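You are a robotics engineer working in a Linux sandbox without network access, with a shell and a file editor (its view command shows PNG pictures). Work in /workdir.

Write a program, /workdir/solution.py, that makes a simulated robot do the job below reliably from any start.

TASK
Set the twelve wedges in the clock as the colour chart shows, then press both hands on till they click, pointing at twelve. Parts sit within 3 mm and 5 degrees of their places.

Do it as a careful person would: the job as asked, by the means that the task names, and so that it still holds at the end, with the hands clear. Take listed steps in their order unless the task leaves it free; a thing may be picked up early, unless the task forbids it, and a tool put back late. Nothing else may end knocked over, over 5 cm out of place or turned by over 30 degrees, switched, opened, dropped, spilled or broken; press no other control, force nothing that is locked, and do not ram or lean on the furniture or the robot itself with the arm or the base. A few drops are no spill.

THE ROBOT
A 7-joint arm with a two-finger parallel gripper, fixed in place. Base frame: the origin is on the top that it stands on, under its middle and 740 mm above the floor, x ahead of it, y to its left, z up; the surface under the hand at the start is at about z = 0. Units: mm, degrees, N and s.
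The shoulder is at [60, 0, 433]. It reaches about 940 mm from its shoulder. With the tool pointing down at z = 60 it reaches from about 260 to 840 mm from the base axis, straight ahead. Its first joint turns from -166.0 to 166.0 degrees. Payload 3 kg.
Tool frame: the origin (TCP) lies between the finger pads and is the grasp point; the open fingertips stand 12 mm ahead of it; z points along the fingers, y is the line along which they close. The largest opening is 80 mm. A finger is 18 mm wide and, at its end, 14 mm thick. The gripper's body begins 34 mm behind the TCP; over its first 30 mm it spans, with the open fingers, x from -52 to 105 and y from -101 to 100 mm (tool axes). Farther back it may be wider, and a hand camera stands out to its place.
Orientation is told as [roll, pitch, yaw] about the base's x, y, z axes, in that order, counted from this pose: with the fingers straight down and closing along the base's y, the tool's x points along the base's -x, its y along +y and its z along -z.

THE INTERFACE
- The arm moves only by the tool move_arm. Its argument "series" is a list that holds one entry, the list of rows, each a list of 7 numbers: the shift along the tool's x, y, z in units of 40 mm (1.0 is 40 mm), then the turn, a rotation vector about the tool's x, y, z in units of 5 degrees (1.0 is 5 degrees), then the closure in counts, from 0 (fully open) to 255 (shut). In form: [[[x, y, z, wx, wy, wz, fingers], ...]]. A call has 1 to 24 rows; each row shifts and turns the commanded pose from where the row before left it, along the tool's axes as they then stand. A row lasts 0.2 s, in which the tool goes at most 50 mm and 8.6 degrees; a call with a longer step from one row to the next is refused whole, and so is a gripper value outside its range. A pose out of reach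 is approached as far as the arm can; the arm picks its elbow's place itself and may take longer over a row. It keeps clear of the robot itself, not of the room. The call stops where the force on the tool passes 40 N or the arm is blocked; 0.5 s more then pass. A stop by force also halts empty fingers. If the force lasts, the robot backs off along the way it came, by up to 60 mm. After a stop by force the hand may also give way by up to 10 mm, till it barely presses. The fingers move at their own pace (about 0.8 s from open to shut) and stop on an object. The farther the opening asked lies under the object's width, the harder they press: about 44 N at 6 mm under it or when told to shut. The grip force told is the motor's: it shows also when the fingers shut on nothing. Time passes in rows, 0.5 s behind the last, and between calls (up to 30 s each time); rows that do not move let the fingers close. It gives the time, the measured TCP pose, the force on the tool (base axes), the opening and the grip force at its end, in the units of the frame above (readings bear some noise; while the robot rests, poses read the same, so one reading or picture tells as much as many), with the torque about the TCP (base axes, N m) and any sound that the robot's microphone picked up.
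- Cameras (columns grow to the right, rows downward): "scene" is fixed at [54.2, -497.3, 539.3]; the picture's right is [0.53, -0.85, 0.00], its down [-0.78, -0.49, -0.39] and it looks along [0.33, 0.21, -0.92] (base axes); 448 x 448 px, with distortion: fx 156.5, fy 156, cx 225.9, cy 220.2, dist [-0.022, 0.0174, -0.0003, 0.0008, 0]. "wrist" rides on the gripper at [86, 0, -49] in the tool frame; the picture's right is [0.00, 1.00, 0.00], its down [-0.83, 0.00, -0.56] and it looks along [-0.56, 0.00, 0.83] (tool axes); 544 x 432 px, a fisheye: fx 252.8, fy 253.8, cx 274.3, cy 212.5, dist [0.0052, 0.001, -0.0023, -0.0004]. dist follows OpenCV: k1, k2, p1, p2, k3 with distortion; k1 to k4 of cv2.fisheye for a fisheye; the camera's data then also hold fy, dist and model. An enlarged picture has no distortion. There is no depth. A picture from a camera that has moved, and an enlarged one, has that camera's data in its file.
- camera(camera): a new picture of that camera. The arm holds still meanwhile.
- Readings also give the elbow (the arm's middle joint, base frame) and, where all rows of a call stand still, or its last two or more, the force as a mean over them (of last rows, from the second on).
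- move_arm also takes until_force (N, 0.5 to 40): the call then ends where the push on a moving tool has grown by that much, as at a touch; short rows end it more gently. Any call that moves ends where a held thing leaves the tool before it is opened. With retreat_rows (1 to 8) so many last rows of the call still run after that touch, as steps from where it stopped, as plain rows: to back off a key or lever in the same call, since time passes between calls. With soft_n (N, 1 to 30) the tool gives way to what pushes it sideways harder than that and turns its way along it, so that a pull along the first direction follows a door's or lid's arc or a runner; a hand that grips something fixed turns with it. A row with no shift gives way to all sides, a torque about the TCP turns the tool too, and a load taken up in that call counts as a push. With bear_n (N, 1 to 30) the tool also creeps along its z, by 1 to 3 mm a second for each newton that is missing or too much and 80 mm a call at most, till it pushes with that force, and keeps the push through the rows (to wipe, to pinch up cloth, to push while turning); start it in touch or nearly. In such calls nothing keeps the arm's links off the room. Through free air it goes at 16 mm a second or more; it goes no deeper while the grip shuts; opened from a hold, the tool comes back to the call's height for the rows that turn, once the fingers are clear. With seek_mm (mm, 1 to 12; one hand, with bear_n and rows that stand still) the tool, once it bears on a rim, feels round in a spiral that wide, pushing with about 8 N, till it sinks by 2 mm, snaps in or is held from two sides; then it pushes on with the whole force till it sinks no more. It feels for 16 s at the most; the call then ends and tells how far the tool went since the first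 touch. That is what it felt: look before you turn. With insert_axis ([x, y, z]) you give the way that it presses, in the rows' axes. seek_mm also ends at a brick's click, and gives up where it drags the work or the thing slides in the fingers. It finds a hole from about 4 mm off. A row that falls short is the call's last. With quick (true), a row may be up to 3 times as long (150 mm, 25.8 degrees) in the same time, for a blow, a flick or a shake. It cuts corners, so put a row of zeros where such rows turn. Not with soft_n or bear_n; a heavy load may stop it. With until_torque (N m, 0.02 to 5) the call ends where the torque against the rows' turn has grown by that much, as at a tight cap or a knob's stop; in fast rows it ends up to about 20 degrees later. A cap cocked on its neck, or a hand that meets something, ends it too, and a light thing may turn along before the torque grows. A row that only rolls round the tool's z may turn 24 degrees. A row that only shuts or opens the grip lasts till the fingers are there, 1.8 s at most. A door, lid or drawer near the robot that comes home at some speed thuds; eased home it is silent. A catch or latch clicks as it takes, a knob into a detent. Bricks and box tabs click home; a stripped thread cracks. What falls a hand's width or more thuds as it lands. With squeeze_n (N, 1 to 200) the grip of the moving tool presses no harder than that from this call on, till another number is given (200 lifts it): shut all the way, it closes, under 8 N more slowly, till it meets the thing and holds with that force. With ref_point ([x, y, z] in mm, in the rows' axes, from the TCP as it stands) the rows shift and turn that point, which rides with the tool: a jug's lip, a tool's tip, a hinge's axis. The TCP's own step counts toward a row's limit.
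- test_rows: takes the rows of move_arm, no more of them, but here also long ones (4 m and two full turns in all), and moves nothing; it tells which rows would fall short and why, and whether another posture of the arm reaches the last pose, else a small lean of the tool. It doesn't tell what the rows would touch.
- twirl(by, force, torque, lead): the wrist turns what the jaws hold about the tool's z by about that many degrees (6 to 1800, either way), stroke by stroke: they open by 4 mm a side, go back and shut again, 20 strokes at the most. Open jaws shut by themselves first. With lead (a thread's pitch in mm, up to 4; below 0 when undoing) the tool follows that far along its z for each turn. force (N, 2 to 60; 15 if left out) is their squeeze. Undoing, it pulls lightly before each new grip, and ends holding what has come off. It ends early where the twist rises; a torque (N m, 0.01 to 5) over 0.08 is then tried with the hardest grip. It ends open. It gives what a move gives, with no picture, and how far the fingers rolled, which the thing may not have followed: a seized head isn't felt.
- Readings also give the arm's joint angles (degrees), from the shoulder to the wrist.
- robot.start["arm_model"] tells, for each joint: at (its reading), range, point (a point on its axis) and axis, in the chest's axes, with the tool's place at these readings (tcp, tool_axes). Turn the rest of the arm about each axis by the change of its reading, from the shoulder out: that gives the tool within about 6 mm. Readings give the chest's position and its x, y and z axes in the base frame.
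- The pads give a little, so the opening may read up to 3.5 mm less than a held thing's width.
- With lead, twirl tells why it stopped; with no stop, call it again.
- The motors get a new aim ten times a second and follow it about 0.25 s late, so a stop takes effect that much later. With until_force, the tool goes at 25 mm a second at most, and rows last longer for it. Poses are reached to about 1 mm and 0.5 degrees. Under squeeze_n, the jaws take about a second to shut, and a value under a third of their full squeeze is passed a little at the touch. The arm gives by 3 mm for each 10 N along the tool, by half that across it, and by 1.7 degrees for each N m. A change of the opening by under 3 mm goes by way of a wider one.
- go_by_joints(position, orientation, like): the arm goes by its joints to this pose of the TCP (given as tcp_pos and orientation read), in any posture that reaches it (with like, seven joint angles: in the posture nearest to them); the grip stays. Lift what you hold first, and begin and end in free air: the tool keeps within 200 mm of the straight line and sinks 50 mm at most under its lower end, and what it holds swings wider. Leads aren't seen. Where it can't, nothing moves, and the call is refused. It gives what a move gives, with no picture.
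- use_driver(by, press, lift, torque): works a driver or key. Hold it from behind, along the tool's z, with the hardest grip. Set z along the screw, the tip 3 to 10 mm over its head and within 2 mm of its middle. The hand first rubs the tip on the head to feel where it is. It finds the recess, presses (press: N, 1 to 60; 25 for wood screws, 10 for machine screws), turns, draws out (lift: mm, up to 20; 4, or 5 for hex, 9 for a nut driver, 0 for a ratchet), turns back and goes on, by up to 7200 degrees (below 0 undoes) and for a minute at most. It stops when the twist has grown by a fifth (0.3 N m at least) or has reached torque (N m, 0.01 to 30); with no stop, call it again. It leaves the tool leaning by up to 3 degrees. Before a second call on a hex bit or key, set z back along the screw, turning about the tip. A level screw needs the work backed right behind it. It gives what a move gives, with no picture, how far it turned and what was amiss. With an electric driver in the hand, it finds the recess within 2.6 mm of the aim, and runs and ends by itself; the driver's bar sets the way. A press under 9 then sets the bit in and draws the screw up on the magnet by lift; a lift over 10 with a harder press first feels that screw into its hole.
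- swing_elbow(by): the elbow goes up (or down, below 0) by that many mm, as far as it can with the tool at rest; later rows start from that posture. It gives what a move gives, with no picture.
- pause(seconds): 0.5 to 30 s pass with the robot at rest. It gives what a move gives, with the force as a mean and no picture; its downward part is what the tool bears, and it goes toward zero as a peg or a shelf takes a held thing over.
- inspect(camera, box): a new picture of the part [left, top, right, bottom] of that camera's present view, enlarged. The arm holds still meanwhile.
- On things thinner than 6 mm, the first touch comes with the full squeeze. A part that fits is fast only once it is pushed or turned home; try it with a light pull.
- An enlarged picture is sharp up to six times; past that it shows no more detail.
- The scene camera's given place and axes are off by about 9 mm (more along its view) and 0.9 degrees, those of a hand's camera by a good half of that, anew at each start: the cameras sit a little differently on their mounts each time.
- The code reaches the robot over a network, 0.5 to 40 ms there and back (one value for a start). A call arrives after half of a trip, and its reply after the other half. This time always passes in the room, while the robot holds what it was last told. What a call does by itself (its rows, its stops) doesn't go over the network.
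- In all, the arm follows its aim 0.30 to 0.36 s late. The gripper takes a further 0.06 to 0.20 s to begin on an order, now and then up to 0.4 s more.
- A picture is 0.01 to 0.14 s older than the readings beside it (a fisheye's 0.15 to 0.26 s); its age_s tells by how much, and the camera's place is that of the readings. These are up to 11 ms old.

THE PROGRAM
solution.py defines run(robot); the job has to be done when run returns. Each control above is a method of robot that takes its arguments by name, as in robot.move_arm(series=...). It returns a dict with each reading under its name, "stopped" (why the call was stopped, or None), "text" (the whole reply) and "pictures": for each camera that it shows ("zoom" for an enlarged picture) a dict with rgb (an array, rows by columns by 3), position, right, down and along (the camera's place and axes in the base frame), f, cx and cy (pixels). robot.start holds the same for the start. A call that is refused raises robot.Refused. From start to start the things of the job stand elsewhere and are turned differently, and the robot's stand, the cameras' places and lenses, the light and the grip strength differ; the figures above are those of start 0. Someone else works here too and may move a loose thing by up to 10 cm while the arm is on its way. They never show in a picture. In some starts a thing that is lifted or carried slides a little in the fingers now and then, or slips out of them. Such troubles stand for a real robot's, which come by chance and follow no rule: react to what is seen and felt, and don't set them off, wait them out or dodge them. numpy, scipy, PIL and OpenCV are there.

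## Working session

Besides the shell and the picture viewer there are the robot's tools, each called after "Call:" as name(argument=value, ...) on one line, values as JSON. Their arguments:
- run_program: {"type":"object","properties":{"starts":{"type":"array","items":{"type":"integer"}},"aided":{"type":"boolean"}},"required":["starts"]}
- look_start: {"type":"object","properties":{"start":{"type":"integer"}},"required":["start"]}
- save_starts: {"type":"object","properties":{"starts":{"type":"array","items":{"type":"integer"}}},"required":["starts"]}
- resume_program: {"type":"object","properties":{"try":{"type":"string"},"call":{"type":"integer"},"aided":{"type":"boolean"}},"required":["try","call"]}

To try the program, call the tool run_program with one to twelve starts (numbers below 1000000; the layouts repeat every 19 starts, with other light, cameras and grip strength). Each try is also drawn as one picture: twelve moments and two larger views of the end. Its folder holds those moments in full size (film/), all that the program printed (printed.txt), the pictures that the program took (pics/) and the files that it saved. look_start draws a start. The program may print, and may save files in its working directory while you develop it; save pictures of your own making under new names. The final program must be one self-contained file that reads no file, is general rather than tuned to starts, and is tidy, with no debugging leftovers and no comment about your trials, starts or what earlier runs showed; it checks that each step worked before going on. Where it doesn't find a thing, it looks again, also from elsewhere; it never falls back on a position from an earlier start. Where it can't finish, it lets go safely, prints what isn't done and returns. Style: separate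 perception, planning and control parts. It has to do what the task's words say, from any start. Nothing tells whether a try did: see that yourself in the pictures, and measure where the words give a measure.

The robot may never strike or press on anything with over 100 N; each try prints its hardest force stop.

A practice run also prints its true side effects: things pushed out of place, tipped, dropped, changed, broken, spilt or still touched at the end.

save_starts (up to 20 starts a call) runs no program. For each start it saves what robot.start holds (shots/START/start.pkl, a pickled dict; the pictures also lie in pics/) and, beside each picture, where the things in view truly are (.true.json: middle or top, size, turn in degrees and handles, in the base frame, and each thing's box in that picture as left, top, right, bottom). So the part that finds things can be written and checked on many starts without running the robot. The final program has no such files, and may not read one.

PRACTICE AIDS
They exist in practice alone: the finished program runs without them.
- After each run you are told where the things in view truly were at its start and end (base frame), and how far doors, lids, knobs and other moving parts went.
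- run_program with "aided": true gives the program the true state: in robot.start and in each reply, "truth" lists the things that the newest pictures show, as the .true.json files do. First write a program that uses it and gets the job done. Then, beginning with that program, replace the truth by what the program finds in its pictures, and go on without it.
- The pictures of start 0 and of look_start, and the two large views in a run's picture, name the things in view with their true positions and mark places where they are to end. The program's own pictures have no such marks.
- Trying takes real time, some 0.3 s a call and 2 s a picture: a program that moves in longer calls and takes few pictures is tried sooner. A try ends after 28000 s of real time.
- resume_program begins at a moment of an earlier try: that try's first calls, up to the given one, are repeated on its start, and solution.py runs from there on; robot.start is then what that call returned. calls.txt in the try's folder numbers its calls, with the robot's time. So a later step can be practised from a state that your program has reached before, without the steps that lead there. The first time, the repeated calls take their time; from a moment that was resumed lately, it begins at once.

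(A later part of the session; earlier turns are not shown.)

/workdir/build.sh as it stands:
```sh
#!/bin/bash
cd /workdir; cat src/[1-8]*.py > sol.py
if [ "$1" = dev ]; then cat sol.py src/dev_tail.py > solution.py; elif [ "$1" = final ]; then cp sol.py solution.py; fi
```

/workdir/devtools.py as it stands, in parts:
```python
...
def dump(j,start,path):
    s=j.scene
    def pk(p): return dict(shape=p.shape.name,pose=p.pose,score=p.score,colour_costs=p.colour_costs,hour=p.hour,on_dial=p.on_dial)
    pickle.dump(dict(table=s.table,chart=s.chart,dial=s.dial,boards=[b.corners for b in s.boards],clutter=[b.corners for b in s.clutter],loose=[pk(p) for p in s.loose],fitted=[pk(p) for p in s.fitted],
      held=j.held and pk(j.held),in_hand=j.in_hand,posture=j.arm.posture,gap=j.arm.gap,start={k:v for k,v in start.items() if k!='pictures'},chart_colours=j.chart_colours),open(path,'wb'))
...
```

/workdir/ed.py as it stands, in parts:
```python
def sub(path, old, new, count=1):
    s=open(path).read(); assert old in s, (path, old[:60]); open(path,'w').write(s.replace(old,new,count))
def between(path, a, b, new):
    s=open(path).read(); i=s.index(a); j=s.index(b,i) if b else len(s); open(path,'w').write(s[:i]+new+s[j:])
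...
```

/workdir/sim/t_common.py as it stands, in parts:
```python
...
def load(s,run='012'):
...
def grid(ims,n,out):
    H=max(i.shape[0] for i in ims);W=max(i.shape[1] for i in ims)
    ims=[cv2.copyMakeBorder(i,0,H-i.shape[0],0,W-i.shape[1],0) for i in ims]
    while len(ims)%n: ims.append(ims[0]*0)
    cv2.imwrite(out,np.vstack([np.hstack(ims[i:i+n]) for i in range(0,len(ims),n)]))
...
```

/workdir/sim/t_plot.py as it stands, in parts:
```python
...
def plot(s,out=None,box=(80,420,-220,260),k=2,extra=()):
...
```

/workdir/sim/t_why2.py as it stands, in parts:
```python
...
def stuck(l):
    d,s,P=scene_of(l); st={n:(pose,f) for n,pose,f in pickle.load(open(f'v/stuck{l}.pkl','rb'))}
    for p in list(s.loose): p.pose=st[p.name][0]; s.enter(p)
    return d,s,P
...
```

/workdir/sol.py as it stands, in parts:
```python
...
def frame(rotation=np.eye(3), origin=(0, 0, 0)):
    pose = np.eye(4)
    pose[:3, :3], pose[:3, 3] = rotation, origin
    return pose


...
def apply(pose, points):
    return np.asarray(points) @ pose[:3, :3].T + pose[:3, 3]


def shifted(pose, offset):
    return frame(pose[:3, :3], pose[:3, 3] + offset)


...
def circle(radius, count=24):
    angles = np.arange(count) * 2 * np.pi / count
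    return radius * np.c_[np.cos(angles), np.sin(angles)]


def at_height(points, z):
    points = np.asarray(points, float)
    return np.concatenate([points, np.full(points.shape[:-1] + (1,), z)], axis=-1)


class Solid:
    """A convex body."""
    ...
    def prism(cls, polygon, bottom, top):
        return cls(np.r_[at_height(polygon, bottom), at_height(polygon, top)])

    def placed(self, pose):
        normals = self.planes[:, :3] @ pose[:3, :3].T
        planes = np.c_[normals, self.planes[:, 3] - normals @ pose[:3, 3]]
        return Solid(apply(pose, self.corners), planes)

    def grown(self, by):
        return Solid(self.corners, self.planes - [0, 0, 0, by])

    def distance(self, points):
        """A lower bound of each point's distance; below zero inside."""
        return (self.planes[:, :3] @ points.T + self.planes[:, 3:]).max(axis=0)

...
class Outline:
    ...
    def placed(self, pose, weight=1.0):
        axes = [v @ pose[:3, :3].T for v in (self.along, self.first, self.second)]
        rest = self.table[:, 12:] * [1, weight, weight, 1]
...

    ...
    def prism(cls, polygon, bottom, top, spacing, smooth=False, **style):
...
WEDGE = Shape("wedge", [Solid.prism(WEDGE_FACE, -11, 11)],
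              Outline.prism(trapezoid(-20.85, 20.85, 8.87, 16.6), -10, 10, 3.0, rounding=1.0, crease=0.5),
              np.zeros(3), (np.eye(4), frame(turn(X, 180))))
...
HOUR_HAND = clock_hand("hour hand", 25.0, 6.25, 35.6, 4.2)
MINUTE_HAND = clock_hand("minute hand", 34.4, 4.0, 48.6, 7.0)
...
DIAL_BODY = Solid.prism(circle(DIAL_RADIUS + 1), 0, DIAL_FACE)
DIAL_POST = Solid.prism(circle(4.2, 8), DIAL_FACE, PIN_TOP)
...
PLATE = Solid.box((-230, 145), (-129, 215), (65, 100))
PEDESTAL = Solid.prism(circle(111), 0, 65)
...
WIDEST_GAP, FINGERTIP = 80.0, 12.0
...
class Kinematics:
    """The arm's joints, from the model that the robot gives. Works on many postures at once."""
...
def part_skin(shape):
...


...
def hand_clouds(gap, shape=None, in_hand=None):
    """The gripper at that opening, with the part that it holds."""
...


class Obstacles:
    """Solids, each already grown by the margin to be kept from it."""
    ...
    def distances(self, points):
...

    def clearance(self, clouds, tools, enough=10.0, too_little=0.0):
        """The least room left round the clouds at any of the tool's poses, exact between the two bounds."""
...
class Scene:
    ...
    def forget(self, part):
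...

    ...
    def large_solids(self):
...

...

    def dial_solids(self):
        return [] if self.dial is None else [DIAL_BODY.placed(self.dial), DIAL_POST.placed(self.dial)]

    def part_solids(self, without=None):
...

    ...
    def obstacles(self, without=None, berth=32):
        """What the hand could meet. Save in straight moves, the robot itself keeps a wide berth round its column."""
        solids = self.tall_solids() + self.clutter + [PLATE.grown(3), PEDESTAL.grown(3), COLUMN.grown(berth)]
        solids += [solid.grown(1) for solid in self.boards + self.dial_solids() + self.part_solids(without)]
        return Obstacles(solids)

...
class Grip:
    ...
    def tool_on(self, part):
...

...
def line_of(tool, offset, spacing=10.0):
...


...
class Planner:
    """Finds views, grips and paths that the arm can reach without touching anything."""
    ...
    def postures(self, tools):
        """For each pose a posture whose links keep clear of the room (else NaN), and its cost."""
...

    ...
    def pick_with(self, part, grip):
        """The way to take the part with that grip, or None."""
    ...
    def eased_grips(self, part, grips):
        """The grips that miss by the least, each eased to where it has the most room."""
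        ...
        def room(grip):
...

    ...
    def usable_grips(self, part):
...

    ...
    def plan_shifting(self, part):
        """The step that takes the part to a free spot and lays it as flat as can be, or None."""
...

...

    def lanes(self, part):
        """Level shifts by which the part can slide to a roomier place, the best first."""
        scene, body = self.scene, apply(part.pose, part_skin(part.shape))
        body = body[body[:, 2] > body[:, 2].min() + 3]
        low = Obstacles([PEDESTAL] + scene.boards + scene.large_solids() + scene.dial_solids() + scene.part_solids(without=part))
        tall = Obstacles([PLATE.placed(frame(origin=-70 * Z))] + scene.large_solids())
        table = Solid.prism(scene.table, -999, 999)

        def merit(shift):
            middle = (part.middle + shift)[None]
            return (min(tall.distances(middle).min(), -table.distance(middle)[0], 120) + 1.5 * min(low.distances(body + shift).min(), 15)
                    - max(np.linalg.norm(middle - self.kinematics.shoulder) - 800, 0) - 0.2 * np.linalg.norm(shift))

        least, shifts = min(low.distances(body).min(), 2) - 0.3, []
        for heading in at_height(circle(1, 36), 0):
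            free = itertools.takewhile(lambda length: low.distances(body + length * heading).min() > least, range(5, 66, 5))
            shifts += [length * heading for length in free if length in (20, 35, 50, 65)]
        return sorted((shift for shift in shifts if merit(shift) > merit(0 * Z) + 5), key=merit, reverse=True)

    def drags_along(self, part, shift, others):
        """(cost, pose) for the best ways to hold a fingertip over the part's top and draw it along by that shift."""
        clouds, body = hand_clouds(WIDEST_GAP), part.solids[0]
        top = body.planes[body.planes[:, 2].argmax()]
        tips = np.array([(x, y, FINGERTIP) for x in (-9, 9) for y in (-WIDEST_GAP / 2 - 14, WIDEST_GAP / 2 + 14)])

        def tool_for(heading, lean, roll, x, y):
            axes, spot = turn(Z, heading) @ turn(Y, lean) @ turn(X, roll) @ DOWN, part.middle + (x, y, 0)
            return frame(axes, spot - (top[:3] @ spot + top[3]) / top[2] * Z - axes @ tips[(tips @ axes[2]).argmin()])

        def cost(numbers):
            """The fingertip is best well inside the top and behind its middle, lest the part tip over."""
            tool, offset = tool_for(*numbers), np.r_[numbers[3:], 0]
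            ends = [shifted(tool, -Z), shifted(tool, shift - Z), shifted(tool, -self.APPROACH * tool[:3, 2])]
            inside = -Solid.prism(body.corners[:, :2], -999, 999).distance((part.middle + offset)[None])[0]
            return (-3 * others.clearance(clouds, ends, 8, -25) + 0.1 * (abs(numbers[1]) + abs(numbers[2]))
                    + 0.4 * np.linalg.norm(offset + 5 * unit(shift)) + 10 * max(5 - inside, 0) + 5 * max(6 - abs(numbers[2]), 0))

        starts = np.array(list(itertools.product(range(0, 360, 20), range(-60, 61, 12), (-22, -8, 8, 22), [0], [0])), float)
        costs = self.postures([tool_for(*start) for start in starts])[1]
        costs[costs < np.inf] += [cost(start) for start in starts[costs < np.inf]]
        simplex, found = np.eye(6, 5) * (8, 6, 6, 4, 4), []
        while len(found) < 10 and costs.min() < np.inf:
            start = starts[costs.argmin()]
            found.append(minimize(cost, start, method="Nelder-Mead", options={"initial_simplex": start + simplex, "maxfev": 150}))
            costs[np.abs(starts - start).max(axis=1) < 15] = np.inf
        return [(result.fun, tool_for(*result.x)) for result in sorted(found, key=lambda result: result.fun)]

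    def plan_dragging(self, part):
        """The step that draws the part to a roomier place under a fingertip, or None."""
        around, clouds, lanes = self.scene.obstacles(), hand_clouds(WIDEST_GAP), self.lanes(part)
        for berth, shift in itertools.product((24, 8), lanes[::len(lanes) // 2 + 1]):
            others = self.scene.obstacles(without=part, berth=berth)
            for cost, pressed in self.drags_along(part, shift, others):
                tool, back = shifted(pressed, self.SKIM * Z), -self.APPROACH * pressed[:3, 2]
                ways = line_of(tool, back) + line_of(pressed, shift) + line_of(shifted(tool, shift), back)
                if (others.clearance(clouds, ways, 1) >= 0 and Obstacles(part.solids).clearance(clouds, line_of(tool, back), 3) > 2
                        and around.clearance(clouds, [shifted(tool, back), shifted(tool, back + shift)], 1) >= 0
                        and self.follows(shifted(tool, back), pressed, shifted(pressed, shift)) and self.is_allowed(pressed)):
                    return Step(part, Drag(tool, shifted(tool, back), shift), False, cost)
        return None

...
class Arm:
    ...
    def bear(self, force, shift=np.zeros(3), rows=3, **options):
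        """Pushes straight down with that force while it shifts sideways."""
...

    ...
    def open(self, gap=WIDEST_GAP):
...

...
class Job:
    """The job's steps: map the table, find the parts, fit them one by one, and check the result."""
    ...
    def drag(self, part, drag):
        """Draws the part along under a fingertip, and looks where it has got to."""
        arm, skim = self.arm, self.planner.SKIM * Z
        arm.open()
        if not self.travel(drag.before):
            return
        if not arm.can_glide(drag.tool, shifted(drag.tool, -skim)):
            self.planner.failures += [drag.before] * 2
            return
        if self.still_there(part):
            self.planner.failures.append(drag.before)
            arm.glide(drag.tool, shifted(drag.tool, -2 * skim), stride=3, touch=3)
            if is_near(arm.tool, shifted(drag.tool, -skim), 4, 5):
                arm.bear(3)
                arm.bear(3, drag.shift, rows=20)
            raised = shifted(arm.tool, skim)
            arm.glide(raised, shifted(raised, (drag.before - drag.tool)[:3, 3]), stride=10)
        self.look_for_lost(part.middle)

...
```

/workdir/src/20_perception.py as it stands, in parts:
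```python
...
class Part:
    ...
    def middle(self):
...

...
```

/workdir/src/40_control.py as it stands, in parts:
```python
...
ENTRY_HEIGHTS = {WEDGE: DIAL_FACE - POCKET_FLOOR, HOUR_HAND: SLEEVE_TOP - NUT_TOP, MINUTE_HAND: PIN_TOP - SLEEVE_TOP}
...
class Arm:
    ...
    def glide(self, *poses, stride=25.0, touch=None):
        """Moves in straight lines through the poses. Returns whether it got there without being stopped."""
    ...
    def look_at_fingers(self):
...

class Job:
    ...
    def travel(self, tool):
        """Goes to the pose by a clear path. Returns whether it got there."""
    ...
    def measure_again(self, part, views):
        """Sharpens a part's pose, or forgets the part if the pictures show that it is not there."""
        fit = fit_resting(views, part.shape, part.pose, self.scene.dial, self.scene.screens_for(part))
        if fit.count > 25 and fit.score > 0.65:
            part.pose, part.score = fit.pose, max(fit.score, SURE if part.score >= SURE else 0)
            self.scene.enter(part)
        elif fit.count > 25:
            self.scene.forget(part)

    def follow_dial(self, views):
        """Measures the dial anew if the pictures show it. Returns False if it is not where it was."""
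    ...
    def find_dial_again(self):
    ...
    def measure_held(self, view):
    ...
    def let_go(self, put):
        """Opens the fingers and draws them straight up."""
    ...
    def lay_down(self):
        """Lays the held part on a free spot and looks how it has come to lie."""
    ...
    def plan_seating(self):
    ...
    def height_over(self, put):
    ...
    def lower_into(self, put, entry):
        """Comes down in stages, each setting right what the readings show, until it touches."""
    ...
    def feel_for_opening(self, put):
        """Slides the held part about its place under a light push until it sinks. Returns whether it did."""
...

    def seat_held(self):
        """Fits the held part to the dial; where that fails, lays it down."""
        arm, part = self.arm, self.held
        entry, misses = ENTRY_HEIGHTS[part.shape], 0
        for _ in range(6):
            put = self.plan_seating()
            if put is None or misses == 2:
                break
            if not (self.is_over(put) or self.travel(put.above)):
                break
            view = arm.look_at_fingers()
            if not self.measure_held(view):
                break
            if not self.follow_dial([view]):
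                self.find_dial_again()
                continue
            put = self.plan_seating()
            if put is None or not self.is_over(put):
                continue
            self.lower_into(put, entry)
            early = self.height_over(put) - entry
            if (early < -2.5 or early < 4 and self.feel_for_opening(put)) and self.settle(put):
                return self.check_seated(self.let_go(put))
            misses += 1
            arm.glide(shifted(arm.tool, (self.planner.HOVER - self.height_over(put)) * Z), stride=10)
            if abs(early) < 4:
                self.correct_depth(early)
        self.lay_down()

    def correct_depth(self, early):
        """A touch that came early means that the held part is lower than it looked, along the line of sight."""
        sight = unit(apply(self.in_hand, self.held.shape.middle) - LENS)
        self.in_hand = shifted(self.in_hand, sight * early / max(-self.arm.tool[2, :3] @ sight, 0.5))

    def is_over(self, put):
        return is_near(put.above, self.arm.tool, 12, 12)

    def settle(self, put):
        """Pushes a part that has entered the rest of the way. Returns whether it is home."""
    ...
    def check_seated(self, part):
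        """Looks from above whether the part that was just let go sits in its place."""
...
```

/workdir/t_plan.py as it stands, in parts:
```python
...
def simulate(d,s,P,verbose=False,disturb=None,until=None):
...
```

```bash
cd /workdir && cat > e12.py <<'EOF'
from ed import *
between(C,'    def seat_held(self):','    def correct_depth(self',''' 
    def seat_held(self):
        """Fits the held part to the dial; where that fails, lays it down."""
        misses = 0
        for _ in range(6):
            put = self.plan_seating()
            if put is None or misses == 2:
                break
            if not (self.is_over(put) or self.travel(put.above)):
                break
            view = self.arm.look_at_fingers()
            if not self.measure_held(view):
                break
            if not self.follow_dial([view]):
                self.find_dial_again()
                continue
            put = self.plan_seating()
            if put is not None and self.is_over(put):
                if self.insert(put):
                    return self.check_seated(self.let_go(put))
                misses += 1
        self.lay_down()

    def insert(self, put):
        """Lowers the held part into its place. Returns whether it is home; if not, it has been raised again."""
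        entry = ENTRY_HEIGHTS[self.held.shape]
        self.lower_into(put, entry)
        early = self.height_over(put) - entry
        if early < -2.5 and self.settle(put):
            return True
        if -5 < early < 4 and self.feel_for_opening(put) and self.settle(put):
            return True
        self.arm.glide(shifted(self.arm.tool, (self.planner.HOVER - self.height_over(put)) * Z), stride=10)
        if -4 < early < 6:
            self.correct_depth(early)
        return False

'''[2:])
sub(C,'''                self.scene.forget(part)
                arm.glide(shifted(arm.aim, 0.2''','''                self.scene.forget(part)
                self.clicked.discard(part.name)
                arm.glide(shifted(arm.aim, 0.2''')
EOF
cat ed.py; python e12.py && grep -n "def seat_held" -B3 -A45 src/40_control.py | head -70; cat t_plan.py; cat t_plot.py
```

```text
def sub(path, old, new, count=1):
    s=open(path).read(); assert old in s, (path, old[:60]); open(path,'w').write(s.replace(old,new,count))
def between(path, a, b, new):
    s=open(path).read(); i=s.index(a); j=s.index(b,i) if b else len(s); open(path,'w').write(s[:i]+new+s[j:])
G,P,N,C='src/10_geometry.py','src/20_perception.py','src/30_planning.py','src/40_control.py'
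502-        self.arm.glide(shifted(self.arm.aim, -(max(self.height_over(put), 0) + 3 + 0.3 * force) * Z), stride=1.0, touch=force)
503-        return heard_click(self.arm.text)
504-
505:    def seat_held(self):
506-        """Fits the held part to the dial; where that fails, lays it down."""
507-        misses = 0
508-        for _ in range(6):
509-            put = self.plan_seating()
510-            if put is None or misses == 2:
511-                break
512-            if not (self.is_over(put) or self.travel(put.above)):
513-                break
514-            view = self.arm.look_at_fingers()
515-            if not self.measure_held(view):
516-                break
517-            if not self.follow_dial([view]):
518-                self.find_dial_again()
519-                continue
520-            put = self.plan_seating()
521-            if put is not None and self.is_over(put):
522-                if self.insert(put):
523-                    return self.check_seated(self.let_go(put))
524-                misses += 1
525-        self.lay_down()
526-
527-    def insert(self, put):
528-        """Lowers the held part into its place. Returns whether it is home; if not, it has been raised again."""
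529-        entry = ENTRY_HEIGHTS[self.held.shape]
530-        self.lower_into(put, entry)
531-        early = self.height_over(put) - entry
532-        if early < -2.5 and self.settle(put):
533-            return True
534-        if -5 < early < 4 and self.feel_for_opening(put) and self.settle(put):
535-            return True
536-        self.arm.glide(shifted(self.arm.tool, (self.planner.HOVER - self.height_over(put)) * Z), stride=10)
537-        if -4 < early < 6:
538-            self.correct_depth(early)
539-        return False
540-
541-    def correct_depth(self, early):
542-        """A touch that came early means that the held part is lower than it looked, along the line of sight."""
543-        sight = unit(apply(self.in_hand, self.held.shape.middle) - LENS)
544-        self.in_hand = shifted(self.in_hand, sight * early / max(-self.arm.tool[2, :3] @ sight, 0.5))
545-
546-    def is_over(self, put):
547-        return is_near(put.above, self.arm.tool, 12, 12)
548-
549-    def settle(self, put):
550-        """Pushes a part that has entered the rest of the way. Returns whether it is home."""
from t_survey import *
import os
def scene_of(layout):
    run=('020' if layout<10 else '021')+f'_start{19+layout}'
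    f=f'v/truth_{run}.pkl'
    if not os.path.exists(f): pickle.dump(truth_of(run),open(f,'wb'))
    T=pickle.load(open(f,'rb')); d,s,P=state(run)
    for h in HOURS:
        t=T[COL[h]+' wedge']; p=min((p for p in s.loose if p.shape is WEDGE),key=lambda p:np.linalg.norm(p.middle-t['centre'])); p.hour=h
        if np.linalg.norm(p.middle-t['centre'])>4: p.pose=level_frame(*t['centre'],t['yaw']+90)
    if layout==12:
        p=[p for p in s.loose if p.shape is MINUTE_HAND][0]; p.pose=level_frame(*p.pose[:2,3],8,yaw_of(p.pose))
    return d,s,P
def simulate(d,s,P,verbose=False,disturb=None,until=None):
    posture=d['posture']; rounds=Counter(); log=[]; n=0; t0=time.process_time(); legs=0
    def go(tool,clouds):
        nonlocal posture,legs
        st=P.path(posture,tool,clouds)
        if st is None:
            for g in P.ways_out(posture,P.kinematics.tool_at(posture),clouds)[:1]:
                posture=P.kinematics.solve([g],[posture])[0]; st=P.path(posture,tool,clouds); log.append('(backoff)')
        if st is None: log.append('NOPATH'); P.failures+=[tool]*2; return False
        posture=st[-1][1]; legs+=len(st); return True
    def slide(*tools):
        nonlocal posture
        for t in tools:
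            q=P.kinematics.solve([t],[posture])[0]
            if np.isnan(q).any(): log.append('NOSLIDE')
            else: posture=q
    for shape in (WEDGE,HOUR_HAND,MINUTE_HAND):
        while True:
            if until and until(): return True,log,time.process_time()-t0
            parts=[p for p in s.loose if p.shape is shape and rounds[p.name]<10]
            if not parts: break
            parts.sort(key=lambda p:(rounds[p.name]//4,-P.urgency(p),p.hour))
            t1=time.process_time(); step=P.next_step(parts); n+=1
            if step is None or n>40: return False,log+['STUCK '+','.join(p.name for p in parts)],time.process_time()-t0
            p,pick=step.part,step.move; rounds[(step.for_sake_of or p).name]+=1; nm=str(p.hour) if p.shape is WEDGE else p.name[0]
            if disturb: disturb(s,P,p,posture)
            if not go(pick.before,hand_clouds(80)): continue
            if isinstance(pick,Drag):
                slide(pick.tool,shifted(pick.before,pick.shift)); p.pose=shifted(p.pose,pick.shift); log.append(f'drag{nm}[l{lean_of(pick.tool):.0f} {pick.shift[:2].round()}]'); continue
            slide(pick.tool,shifted(pick.tool,pick.lift)); ih=inverse(pick.grip.tool); s.forget(p); w=pick.grip.width; cl=hand_clouds(w,p.shape,ih); put=None
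            if step.to_seat:
                goal=min((s.seat(p)@y for y in p.shape.symmetries),key=lambda g:lean_of(g@inverse(ih)))
                put=P.put_at(p,goal,ih,w,leeway=1.2)
                if put and go(put.above,cl):
                    slide(put.tool,put.above); p.pose=upright_form(p.shape,goal); s.enter(p)
                    kind='' if p.shape is not WEDGE or w>43 else 't' if w==22 else 's'
                    log.append(nm+kind+(f'[{step.cost:.0f} {lean_of(pick.tool):.0f}>{lean_of(put.tool):.0f}]' if step.cost>28 or verbose else '')); continue
                log.append('NOSEAT')
            for _ in range(4):
                put=P.plan_laying(p,ih,w,pick.tool[:3,3])
                if put and go(put.above,cl): break
            else: return False,log+['NOLAY '+nm],time.process_time()-t0
            slide(put.tool,put.above); tilt=levelled(p.shape,put.tool@ih)[1]; p.pose=upright_form(p.shape,settled_on(p.shape,put.tool@ih)); s.enter(p)
            log.append(f'shift{nm}[{step.cost:.0f} w{w:.0f} l{lean_of(pick.tool):.0f} t{tilt:.0f} up{p.pose[2,2]:.1f}]')
    return len(s.fitted)==14,log,time.process_time()-t0
if __name__=='__main__':
    for l in sys.argv[1:]:
        ok,log,t=simulate(*scene_of(int(l))); print(l,ok,'%.0fs'%t,' '.join(log),flush=True)
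from t_common import *
def plot(s,out=None,box=(80,420,-220,260),k=2,extra=()):
    x0,x1,y0,y1=box; im=np.full((int((x1-x0)*k),int((y1-y0)*k),3),255,np.uint8)
    def px(p): return np.int32(np.c_[(y1-p[:,1])*k,(x1-p[:,0])*k])
    def poly(c,col,th=1): cv2.polylines(im,[cv2.convexHull(px(np.asarray(c)))],True,col,th,cv2.LINE_AA)
    for b in s.boards: poly(b.corners,(0,120,200))
    for b in s.dial_solids(): poly(b.corners,(0,80,160))
    for b in STAND[:3]+s.large_solids(): poly(b.corners,(120,120,120))
    for p in s.loose+s.fitted:
        for b in p.solids: poly(b.corners,(0,140,0))
        cv2.putText(im,str(p.hour),tuple(px(p.middle[None])[0].tolist()),0,.4,(0,0,0))
    for c,col in extra: poly(c,col)
    if out: cv2.imwrite(out,im)
    return im
```

```bash
cd /workdir && cat > e13.py <<'EOF'
from ed import *
sub(N,'''        solids += [solid.grown(1) for solid in self.boards + self.dial_solids() + self.part_solids(without)]
''','''        body, post = self.dial_solids() or (None, None)
        things = self.boards + self.part_solids(without)
''') if 0 else None
sub(N,'''    def dial_solids(self):
        return [] if self.dial is None else [DIAL_BODY.placed(self.dial), DIAL_POST.placed(self.dial)]
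''','''    def dial_solids(self, without=None):
        """The dial with its post, unless the part that is left out is a hand that covers the post."""
        if self.dial is None:
            return []
        post = DIAL_POST.placed(self.dial)
        is_covered = without in self.loose and post.distance(without.middle[None])[0] < 0
        return [DIAL_BODY.placed(self.dial)] + ([] if is_covered else [post])
''')
sub(N,'self.boards + self.dial_solids() + self.part_solids(without)]','self.boards + self.dial_solids(without) + self.part_solids(without)]')
EOF
python e13.py && ./build.sh && cat > t_y.py <<'EOF'
from t_plot import *
from t_plan import *
import sys
d,s=pickle.load(open(sys.argv[1],'rb')); P=Planner(Kinematics(d['start']),s,oracle)
a=plot(s,box=(80,480,-260,260),k=1.5)
print(simulate(d,s,P))
b=plot(s,box=(80,480,-260,260),k=1.5); grid([a,b],2,'v/a.png'); pickle.dump((d,s),open('v/stuck.pkl','wb'))
EOF
python t_y.py v/bad_part_12_3_3.pkl
```

```text
(False, [], 8.770999999963003e-06)
```

View /workdir/v/a.png

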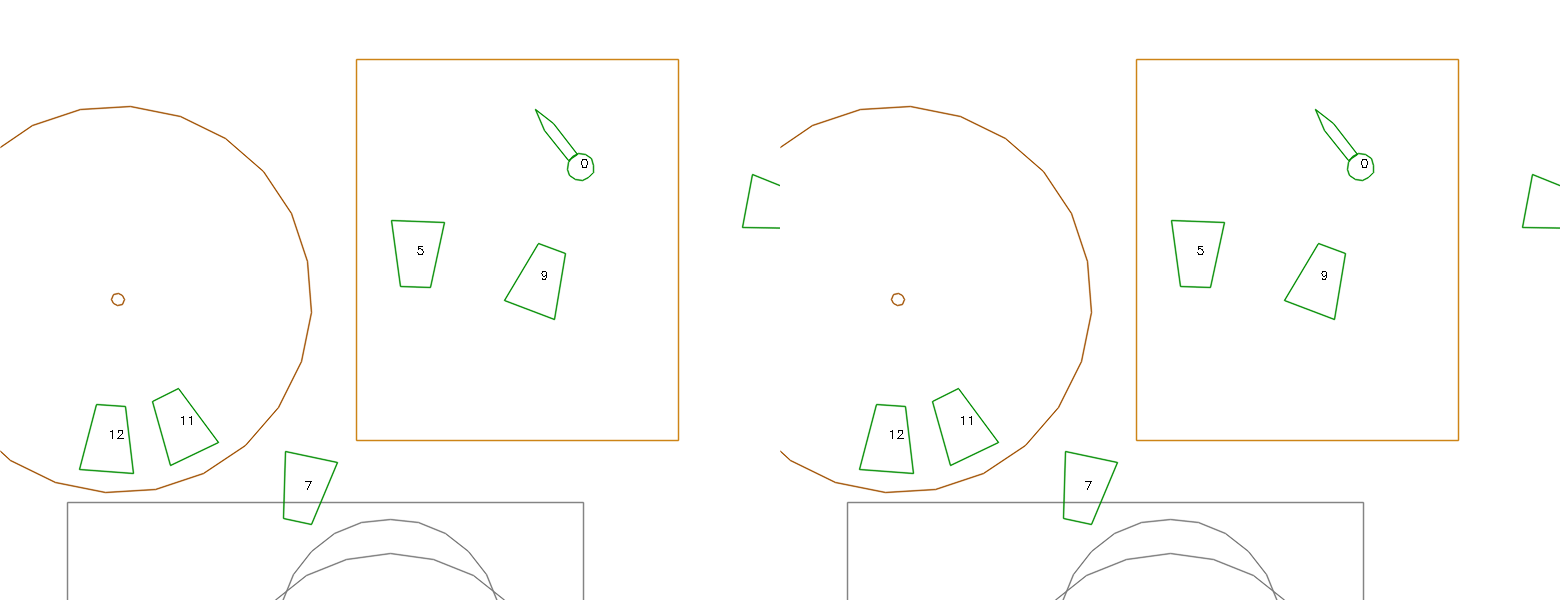

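```bash
cd /workdir && cat >> t_plan.py <<'EOF'
def load_bad(path):
    d,s=pickle.load(open(path,'rb')); shapes={x.name:x for x in (WEDGE,HOUR_HAND,MINUTE_HAND)}
    for p in s.loose+s.fitted: p.shape=shapes[p.shape.name]
    return d,s,Planner(Kinematics(d['start']),s,oracle)
EOF
cat > t_y.py <<'EOF'
from t_plot import *
from t_plan import *
import sys
d,s,P=load_bad(sys.argv[1]); p=[p for p in s.loose if p.hour==7][0]; pose0=p.pose
body=apply(p.pose,part_skin(WEDGE)); body=body[body[:,2]>3]
low=Obstacles([PEDESTAL]+s.boards+s.dial_solids()+s.part_solids(without=p))
for dx in (45,30,15,0,-15):
    row=''
    for dy in range(30,-121,-15):
        sh=np.array([dx,dy,0.]); p.pose=shifted(pose0,sh)
        if low.distances(body+sh).min()<0: row+='   .    '; continue
        grips=P.usable_grips(p); st=P.postures([g.tool_on(p) for g in grips])[1]; grips=[g for g,c in zip(grips,st) if c<np.inf]
        t=time.process_time(); a=any(P.pick_with(p,g) for g in grips); t1=time.process_time()-t
        b=a or any(P.pick_with(p,g) for g in P.eased_grips(p,grips)); t2=time.process_time()-t
        row+=f" {'P' if a else 'e' if b else '-'}{t1:3.1f}/{t2:2.0f}"
    print(round(pose0[0,3]+dx),row,flush=True)
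EOF
time python t_y.py v/bad_part_12_3_3.pkl
```

```text
199    .       .       .       .       .       .       .       .       .       .       .    
184    .       .     -1.0/ 3   .       .       .       .       .       .       .       .    
169    .     -0.6/ 2 -0.6/ 3 -0.7/ 3   .       .       .       .       .       .       .    
154  -0.7/ 3 -0.8/ 3 -0.6/ 3 -0.6/ 3 -0.7/ 4 -0.8/ 3 -0.7/ 3 -0.5/ 2 -0.8/ 3 e0.7/ 3 e0.9/ 3
139  -0.6/ 3 -0.6/ 3 -0.7/ 3 -0.7/ 3 -0.6/ 3 -0.6/ 3 -0.9/ 4 -0.7/ 3 -0.6/ 3 -0.6/ 3 e0.6/ 2
real	1m22.360s
user	1m24.889s
sys	0m0.128s
```

```bash
cd /workdir
cat > e14.py <<'EOF'
from ed import *
between(N,'    def lanes(self, part):','    def drags_along(self','''    def lanes(self, part):
        """Level shifts by which the part can slide: first some after which it can be taken, then some that give it more room."""
        scene, body = self.scene, apply(part.pose, part_skin(part.shape))
        body = body[body[:, 2] > body[:, 2].min() + 3]
        low = Obstacles([PEDESTAL] + scene.boards + scene.large_solids() + scene.dial_solids() + scene.part_solids(without=part))
        tall = Obstacles([PLATE.placed(frame(origin=-70 * Z))] + scene.large_solids())
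        table = Solid.prism(scene.table, -999, 999)

        def merit(shift):
            middle = (part.middle + shift)[None]
            return (min(tall.distances(middle).min(), -table.distance(middle)[0], 120) + 1.5 * min(low.distances(body + shift).min(), 15)
                    - max(np.linalg.norm(middle - self.kinematics.shoulder) - 800, 0) - 0.2 * np.linalg.norm(shift))

        def frees(shift):
            moved = replace(part, pose=shifted(part.pose, shift))
            later = replace(scene, loose=[moved if other is part else other for other in scene.loose])
            return Planner(self.kinematics, later, self.can_reach).plan_shifting(moved)

        least, shifts, distinct = min(low.distances(body).min(), 2) - 0.3, [], []
        for heading in at_height(circle(1, 72), 0):
            free = itertools.takewhile(lambda length: low.distances(body + length * heading).min() > least, range(5, 141, 5))
            shifts += [length * heading for length in free if length % 15 == 5 and length > 5]
        for shift in sorted(shifts, key=merit, reverse=True):
            if all(np.linalg.norm(shift - other) > 22 for other in distinct) and merit(shift) > merit(0 * Z) - 35:
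                distinct.append(shift)
        yield from itertools.islice(filter(frees, distinct[:30]), 3)
        yield from [shift for shift in distinct if merit(shift) > merit(0 * Z) + 5][:2]

''')
sub(N,'''        around, clouds, lanes = self.scene.obstacles(), hand_clouds(WIDEST_GAP), self.lanes(part)
        for berth, shift in itertools.product((24, 8), lanes[::len(lanes) // 2 + 1]):
''','''        around, clouds = self.scene.obstacles(), hand_clouds(WIDEST_GAP)
        for shift, berth in ((shift, berth) for shift in self.lanes(part) for berth in (24, 8)):
''')
sub(N,'''            ends = [shifted(tool, -Z), shifted(tool, shift - Z), shifted(tool, -self.APPROACH * tool[:3, 2])]
''','''            way = line_of(shifted(tool, -Z), shift, 50) + [shifted(tool, -self.APPROACH * tool[:3, 2])]
''')
sub(N,'-3 * others.clearance(clouds, ends, 8, -25)','-3 * others.clearance(clouds, way, 8, -25)')
sub(C,'arm.bear(3, drag.shift, rows=20)','''for shift in np.diff(np.linspace(0 * Z, drag.shift, 2 + int(np.linalg.norm(drag.shift) / 50)), axis=0):
                    arm.bear(3, shift, rows=20)''')
EOF
python e14.py && ./build.sh && cat > t_y.py <<'EOF'
from t_plan import *
import sys
for f in sys.argv[1:]:
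    d,s,P=load_bad(f); ok,log,t=simulate(d,s,P); print(f,ok,'%.0fs'%t,' '.join(log),flush=True)
EOF
time python t_y.py v/bad_part_*.pkl; cut -c1-200 v/sim_part.log | tail -n +5
```

```text
v/bad_part_12_3_3.pkl True 124s drag7[l53 [49. -9.]] drag7[l29 [-20.   3.]] shift7[101 w30 l30 t1 up1.0] 1 3 4 5 6 7 8 9 10 2s[66 0>0] h m
v/bad_part_1_1_1.pkl True 60s drag7[l56 [ 0. 50.]] shift7[50 w44 l52 t1 up1.0] 7s[74 23>23] 12[39 38>37] 1 2 3 4 5 6 9 10 11s[81 7>8] h m
v/bad_part_5_2_1.pkl True 72s drag7[l56 [ 73. -61.]] shift7[31 w44 l8 t0 up1.0] 1 2 3 4 7 8 9 10 11 12 h m
5 True 19s 6s[48 8>8] 5[45 30>30] shift7[45 w44 l45 t1 up1.0] 1 2 3 4 7 8 9 10 11 12 h m
   5 2 1 wedge 7 at [139.  96.  11.] False 225s 1 2 3 4 8 9 10 11 12 STUCK wedge 7
== layout 5 bad 1 of 75
14 True 40s 5s[61 30>30] shift6[10 w44 l8 t0 up1.0] 6s[72 0>0] shift7[58 w44 l53 t7 up1.0] shift12[37 w44 l40 t0 up1.0] 1 2 3 7 8 9 10 4 12 11[39 30>30] h m
   14 3 0 wedge 7 at [192.  67.  11.] True 29s drag7[l29 [ 22. -27.]] shift7[72 w44 l12 t0 up1.0] shift12[37 w44 l40 t0 up1.0] 1 2 3 7 8 9 10 4 12 11[39 30>30] h m
   14 3 4 wedge 7 at [164.  35.  11.] True 30s drag7[l33 [47. 17.]] shift7[57 w44 l8 t1 up1.0] shift12[37 w44 l40 t0 up1.0] 1 2 3 7 8 9 10 4 12 11[39 30>30] h m
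   14 4 2 wedge 12 at [ 115. -114.   11.] True 22s drag12[l64 [ 11. -64.]] 12s[62 30>30] 1 2 3 7 8 9 10 4 11[39 30>30] h m
== layout 14 bad 0 of 85
16 True 33s 6s[57 0>0] 5[36 30>30] shift7[24 w44 l45 t0 up1.0] 12[29 8>7] 1 3 4 7 8 9 10 11 2s[61 18>8] h m
   16 2 1 wedge 7 at [153.  41.  11.] True 39s drag7[l60 [61. 22.]] shift7[17 w44 l15 t0 up1.0] 12[29 8>7] 1 3 4 7 8 9 10 11 2s[61 18>8] h m
   16 3 2 wedge 12 at [136. -96.  11.] True 34s drag12[l56 [ -0. -65.]] 12[36 30>30] 1 3 4 7 8 9 10 11 2s[61 18>8] h m
   16 3 4 wedge 12 at [ 134. -118.   11.] True 33s drag12[l63 [ -0. -65.]] 12[28 8>7] 1 3 4 7 8 9 10 11 2s[61 18>8] h m
== layout 16 bad 0 of 71
1 True 43s 8s[61 30>30] shift7[15 w44 l30 t0 up1.0] 7s[74 22>23] 12[39 38>37] 1 2 3 4 5 6 9 10 11s[81 7>8] h m
   1 0 1 wedge 8 at [263. 537.  19.] True 52s NOPATH shift8[71 w36 l45 t0 up1.0] 8s[66 22>23] shift7[15 w44 l30 t0 up1.0] 7s[74 22>23] 12[39 38>37] 1 2 3 4 5 6 9 10 11s[81 7>8] h m
   1 1 0 wedge 7 at [141.  84.  11.] True 37s drag7[l50 [33. 56.]] shift7[47 w44 l37 t1 up1.0] 7s[74 23>23] 12[39 38>37] 1 2 3 4 5 6 9 10 11s[81 7>8] h m
   1 1 1 wedge 7 at [155.  25.  11.] False 109s 12[39 38>37] 1 2 3 4 5 6 9 10 11s[81 7>8] STUCK wedge 7
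   1 1 2 wedge 7 at [126.  91.  11.] True 72s drag7[l60 [19.  7.]] drag7[l51 [25. 43.]] shift7[54 w44 l39 t1 up1.0] 7s[74 23>23] 12[39 38>37] 1 2 3 4 5 6 9 10 11s[81 7>8] h m
   1 13 3 hour hand at [467. 549.   6.] True 16s dragh[l56 [-10. -17.]] shifth[27 w18 l9 t1 up1.0] h m
== layout 1 bad 1 of 75
4 True 28s 5s[44 0>0] 7s[83 31>45] 1 2 3 4 6 8 9 10 11 12s[70 30>30] h[30 2>23] m
   4 1 0 wedge 7 at [129. 137.  11.] True 75s drag7[l56 [ 22. -27.]] drag7[l54 [43. 25.]] shift7[70 w36 l28 t2 up1.0] 1 2 3 4 6 7 8 9 10 11 12s[70 30>30] h[30 2>23] m
   4 1 3 wedge 7 at [139. 145.  11.] True 39s drag7[l52 [ 64. -11.]] shift7[70 w36 l29 t2 up1.0] 1 2 3 4 6 7 8 9 10 11 12s[70 30>30] h[30 2>23] m
   4 1 4 wedge 7 at [145. 105.  11.] True 38s drag7[l53 [56. 32.]] shift7[70 w34 l28 t2 up1.0] 1 2 3 4 6 7 8 9 10 11 12s[70 30>30] h[30 2>23] m
== layout 4 bad 0 of 70
18 True 40s 5s[56 0>0] 6s[72 9>22] 12s[80 25>37] 1 3 4 7 8 9 10 11 2s[56 0>0] h m
real	4m7.838s
user	4m15.588s
sys	0m0.573s
```

```bash
cd /workdir && pkill -f t_sim.py; cp v/sim_part.log v/sim_part_old.log; ls sim; cp sol.py t_*.py sim/ && cd sim && (nohup nice -n 19 sh -c 'python t_sim.py dial 2 12 5 14 16 1 4 18 0 2 6 > ../v/sim_dial.log 2>&1; python t_sim.py part 5 18 0 2 3 6 7 8 9 10 11 13 15 17 > ../v/sim_part.log 2>&1' >/dev/null 2>&1 &) ; cd /workdir && echo '{}' > dev.json && ./build.sh dev && rm -rf src_031 && cp -r src src_031
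```

```text
runs
sol.py
t_b.py
t_c.py
t_cal.py
t_col.py
t_col2.py
t_col3.py
t_col4.py
t_col5.py
t_col6.py
t_col7.py
t_common.py
t_dial.py
t_hands.py
t_held.py
t_map.py
t_moves.py
t_parts.py
t_plan.py
t_plot.py
t_pockets.py
t_replay.py
t_scr.py
t_sim.py
t_state.py
t_survey.py
t_why.py
t_why2.py
t_why3.py
t_x.py
t_y.py
v
```

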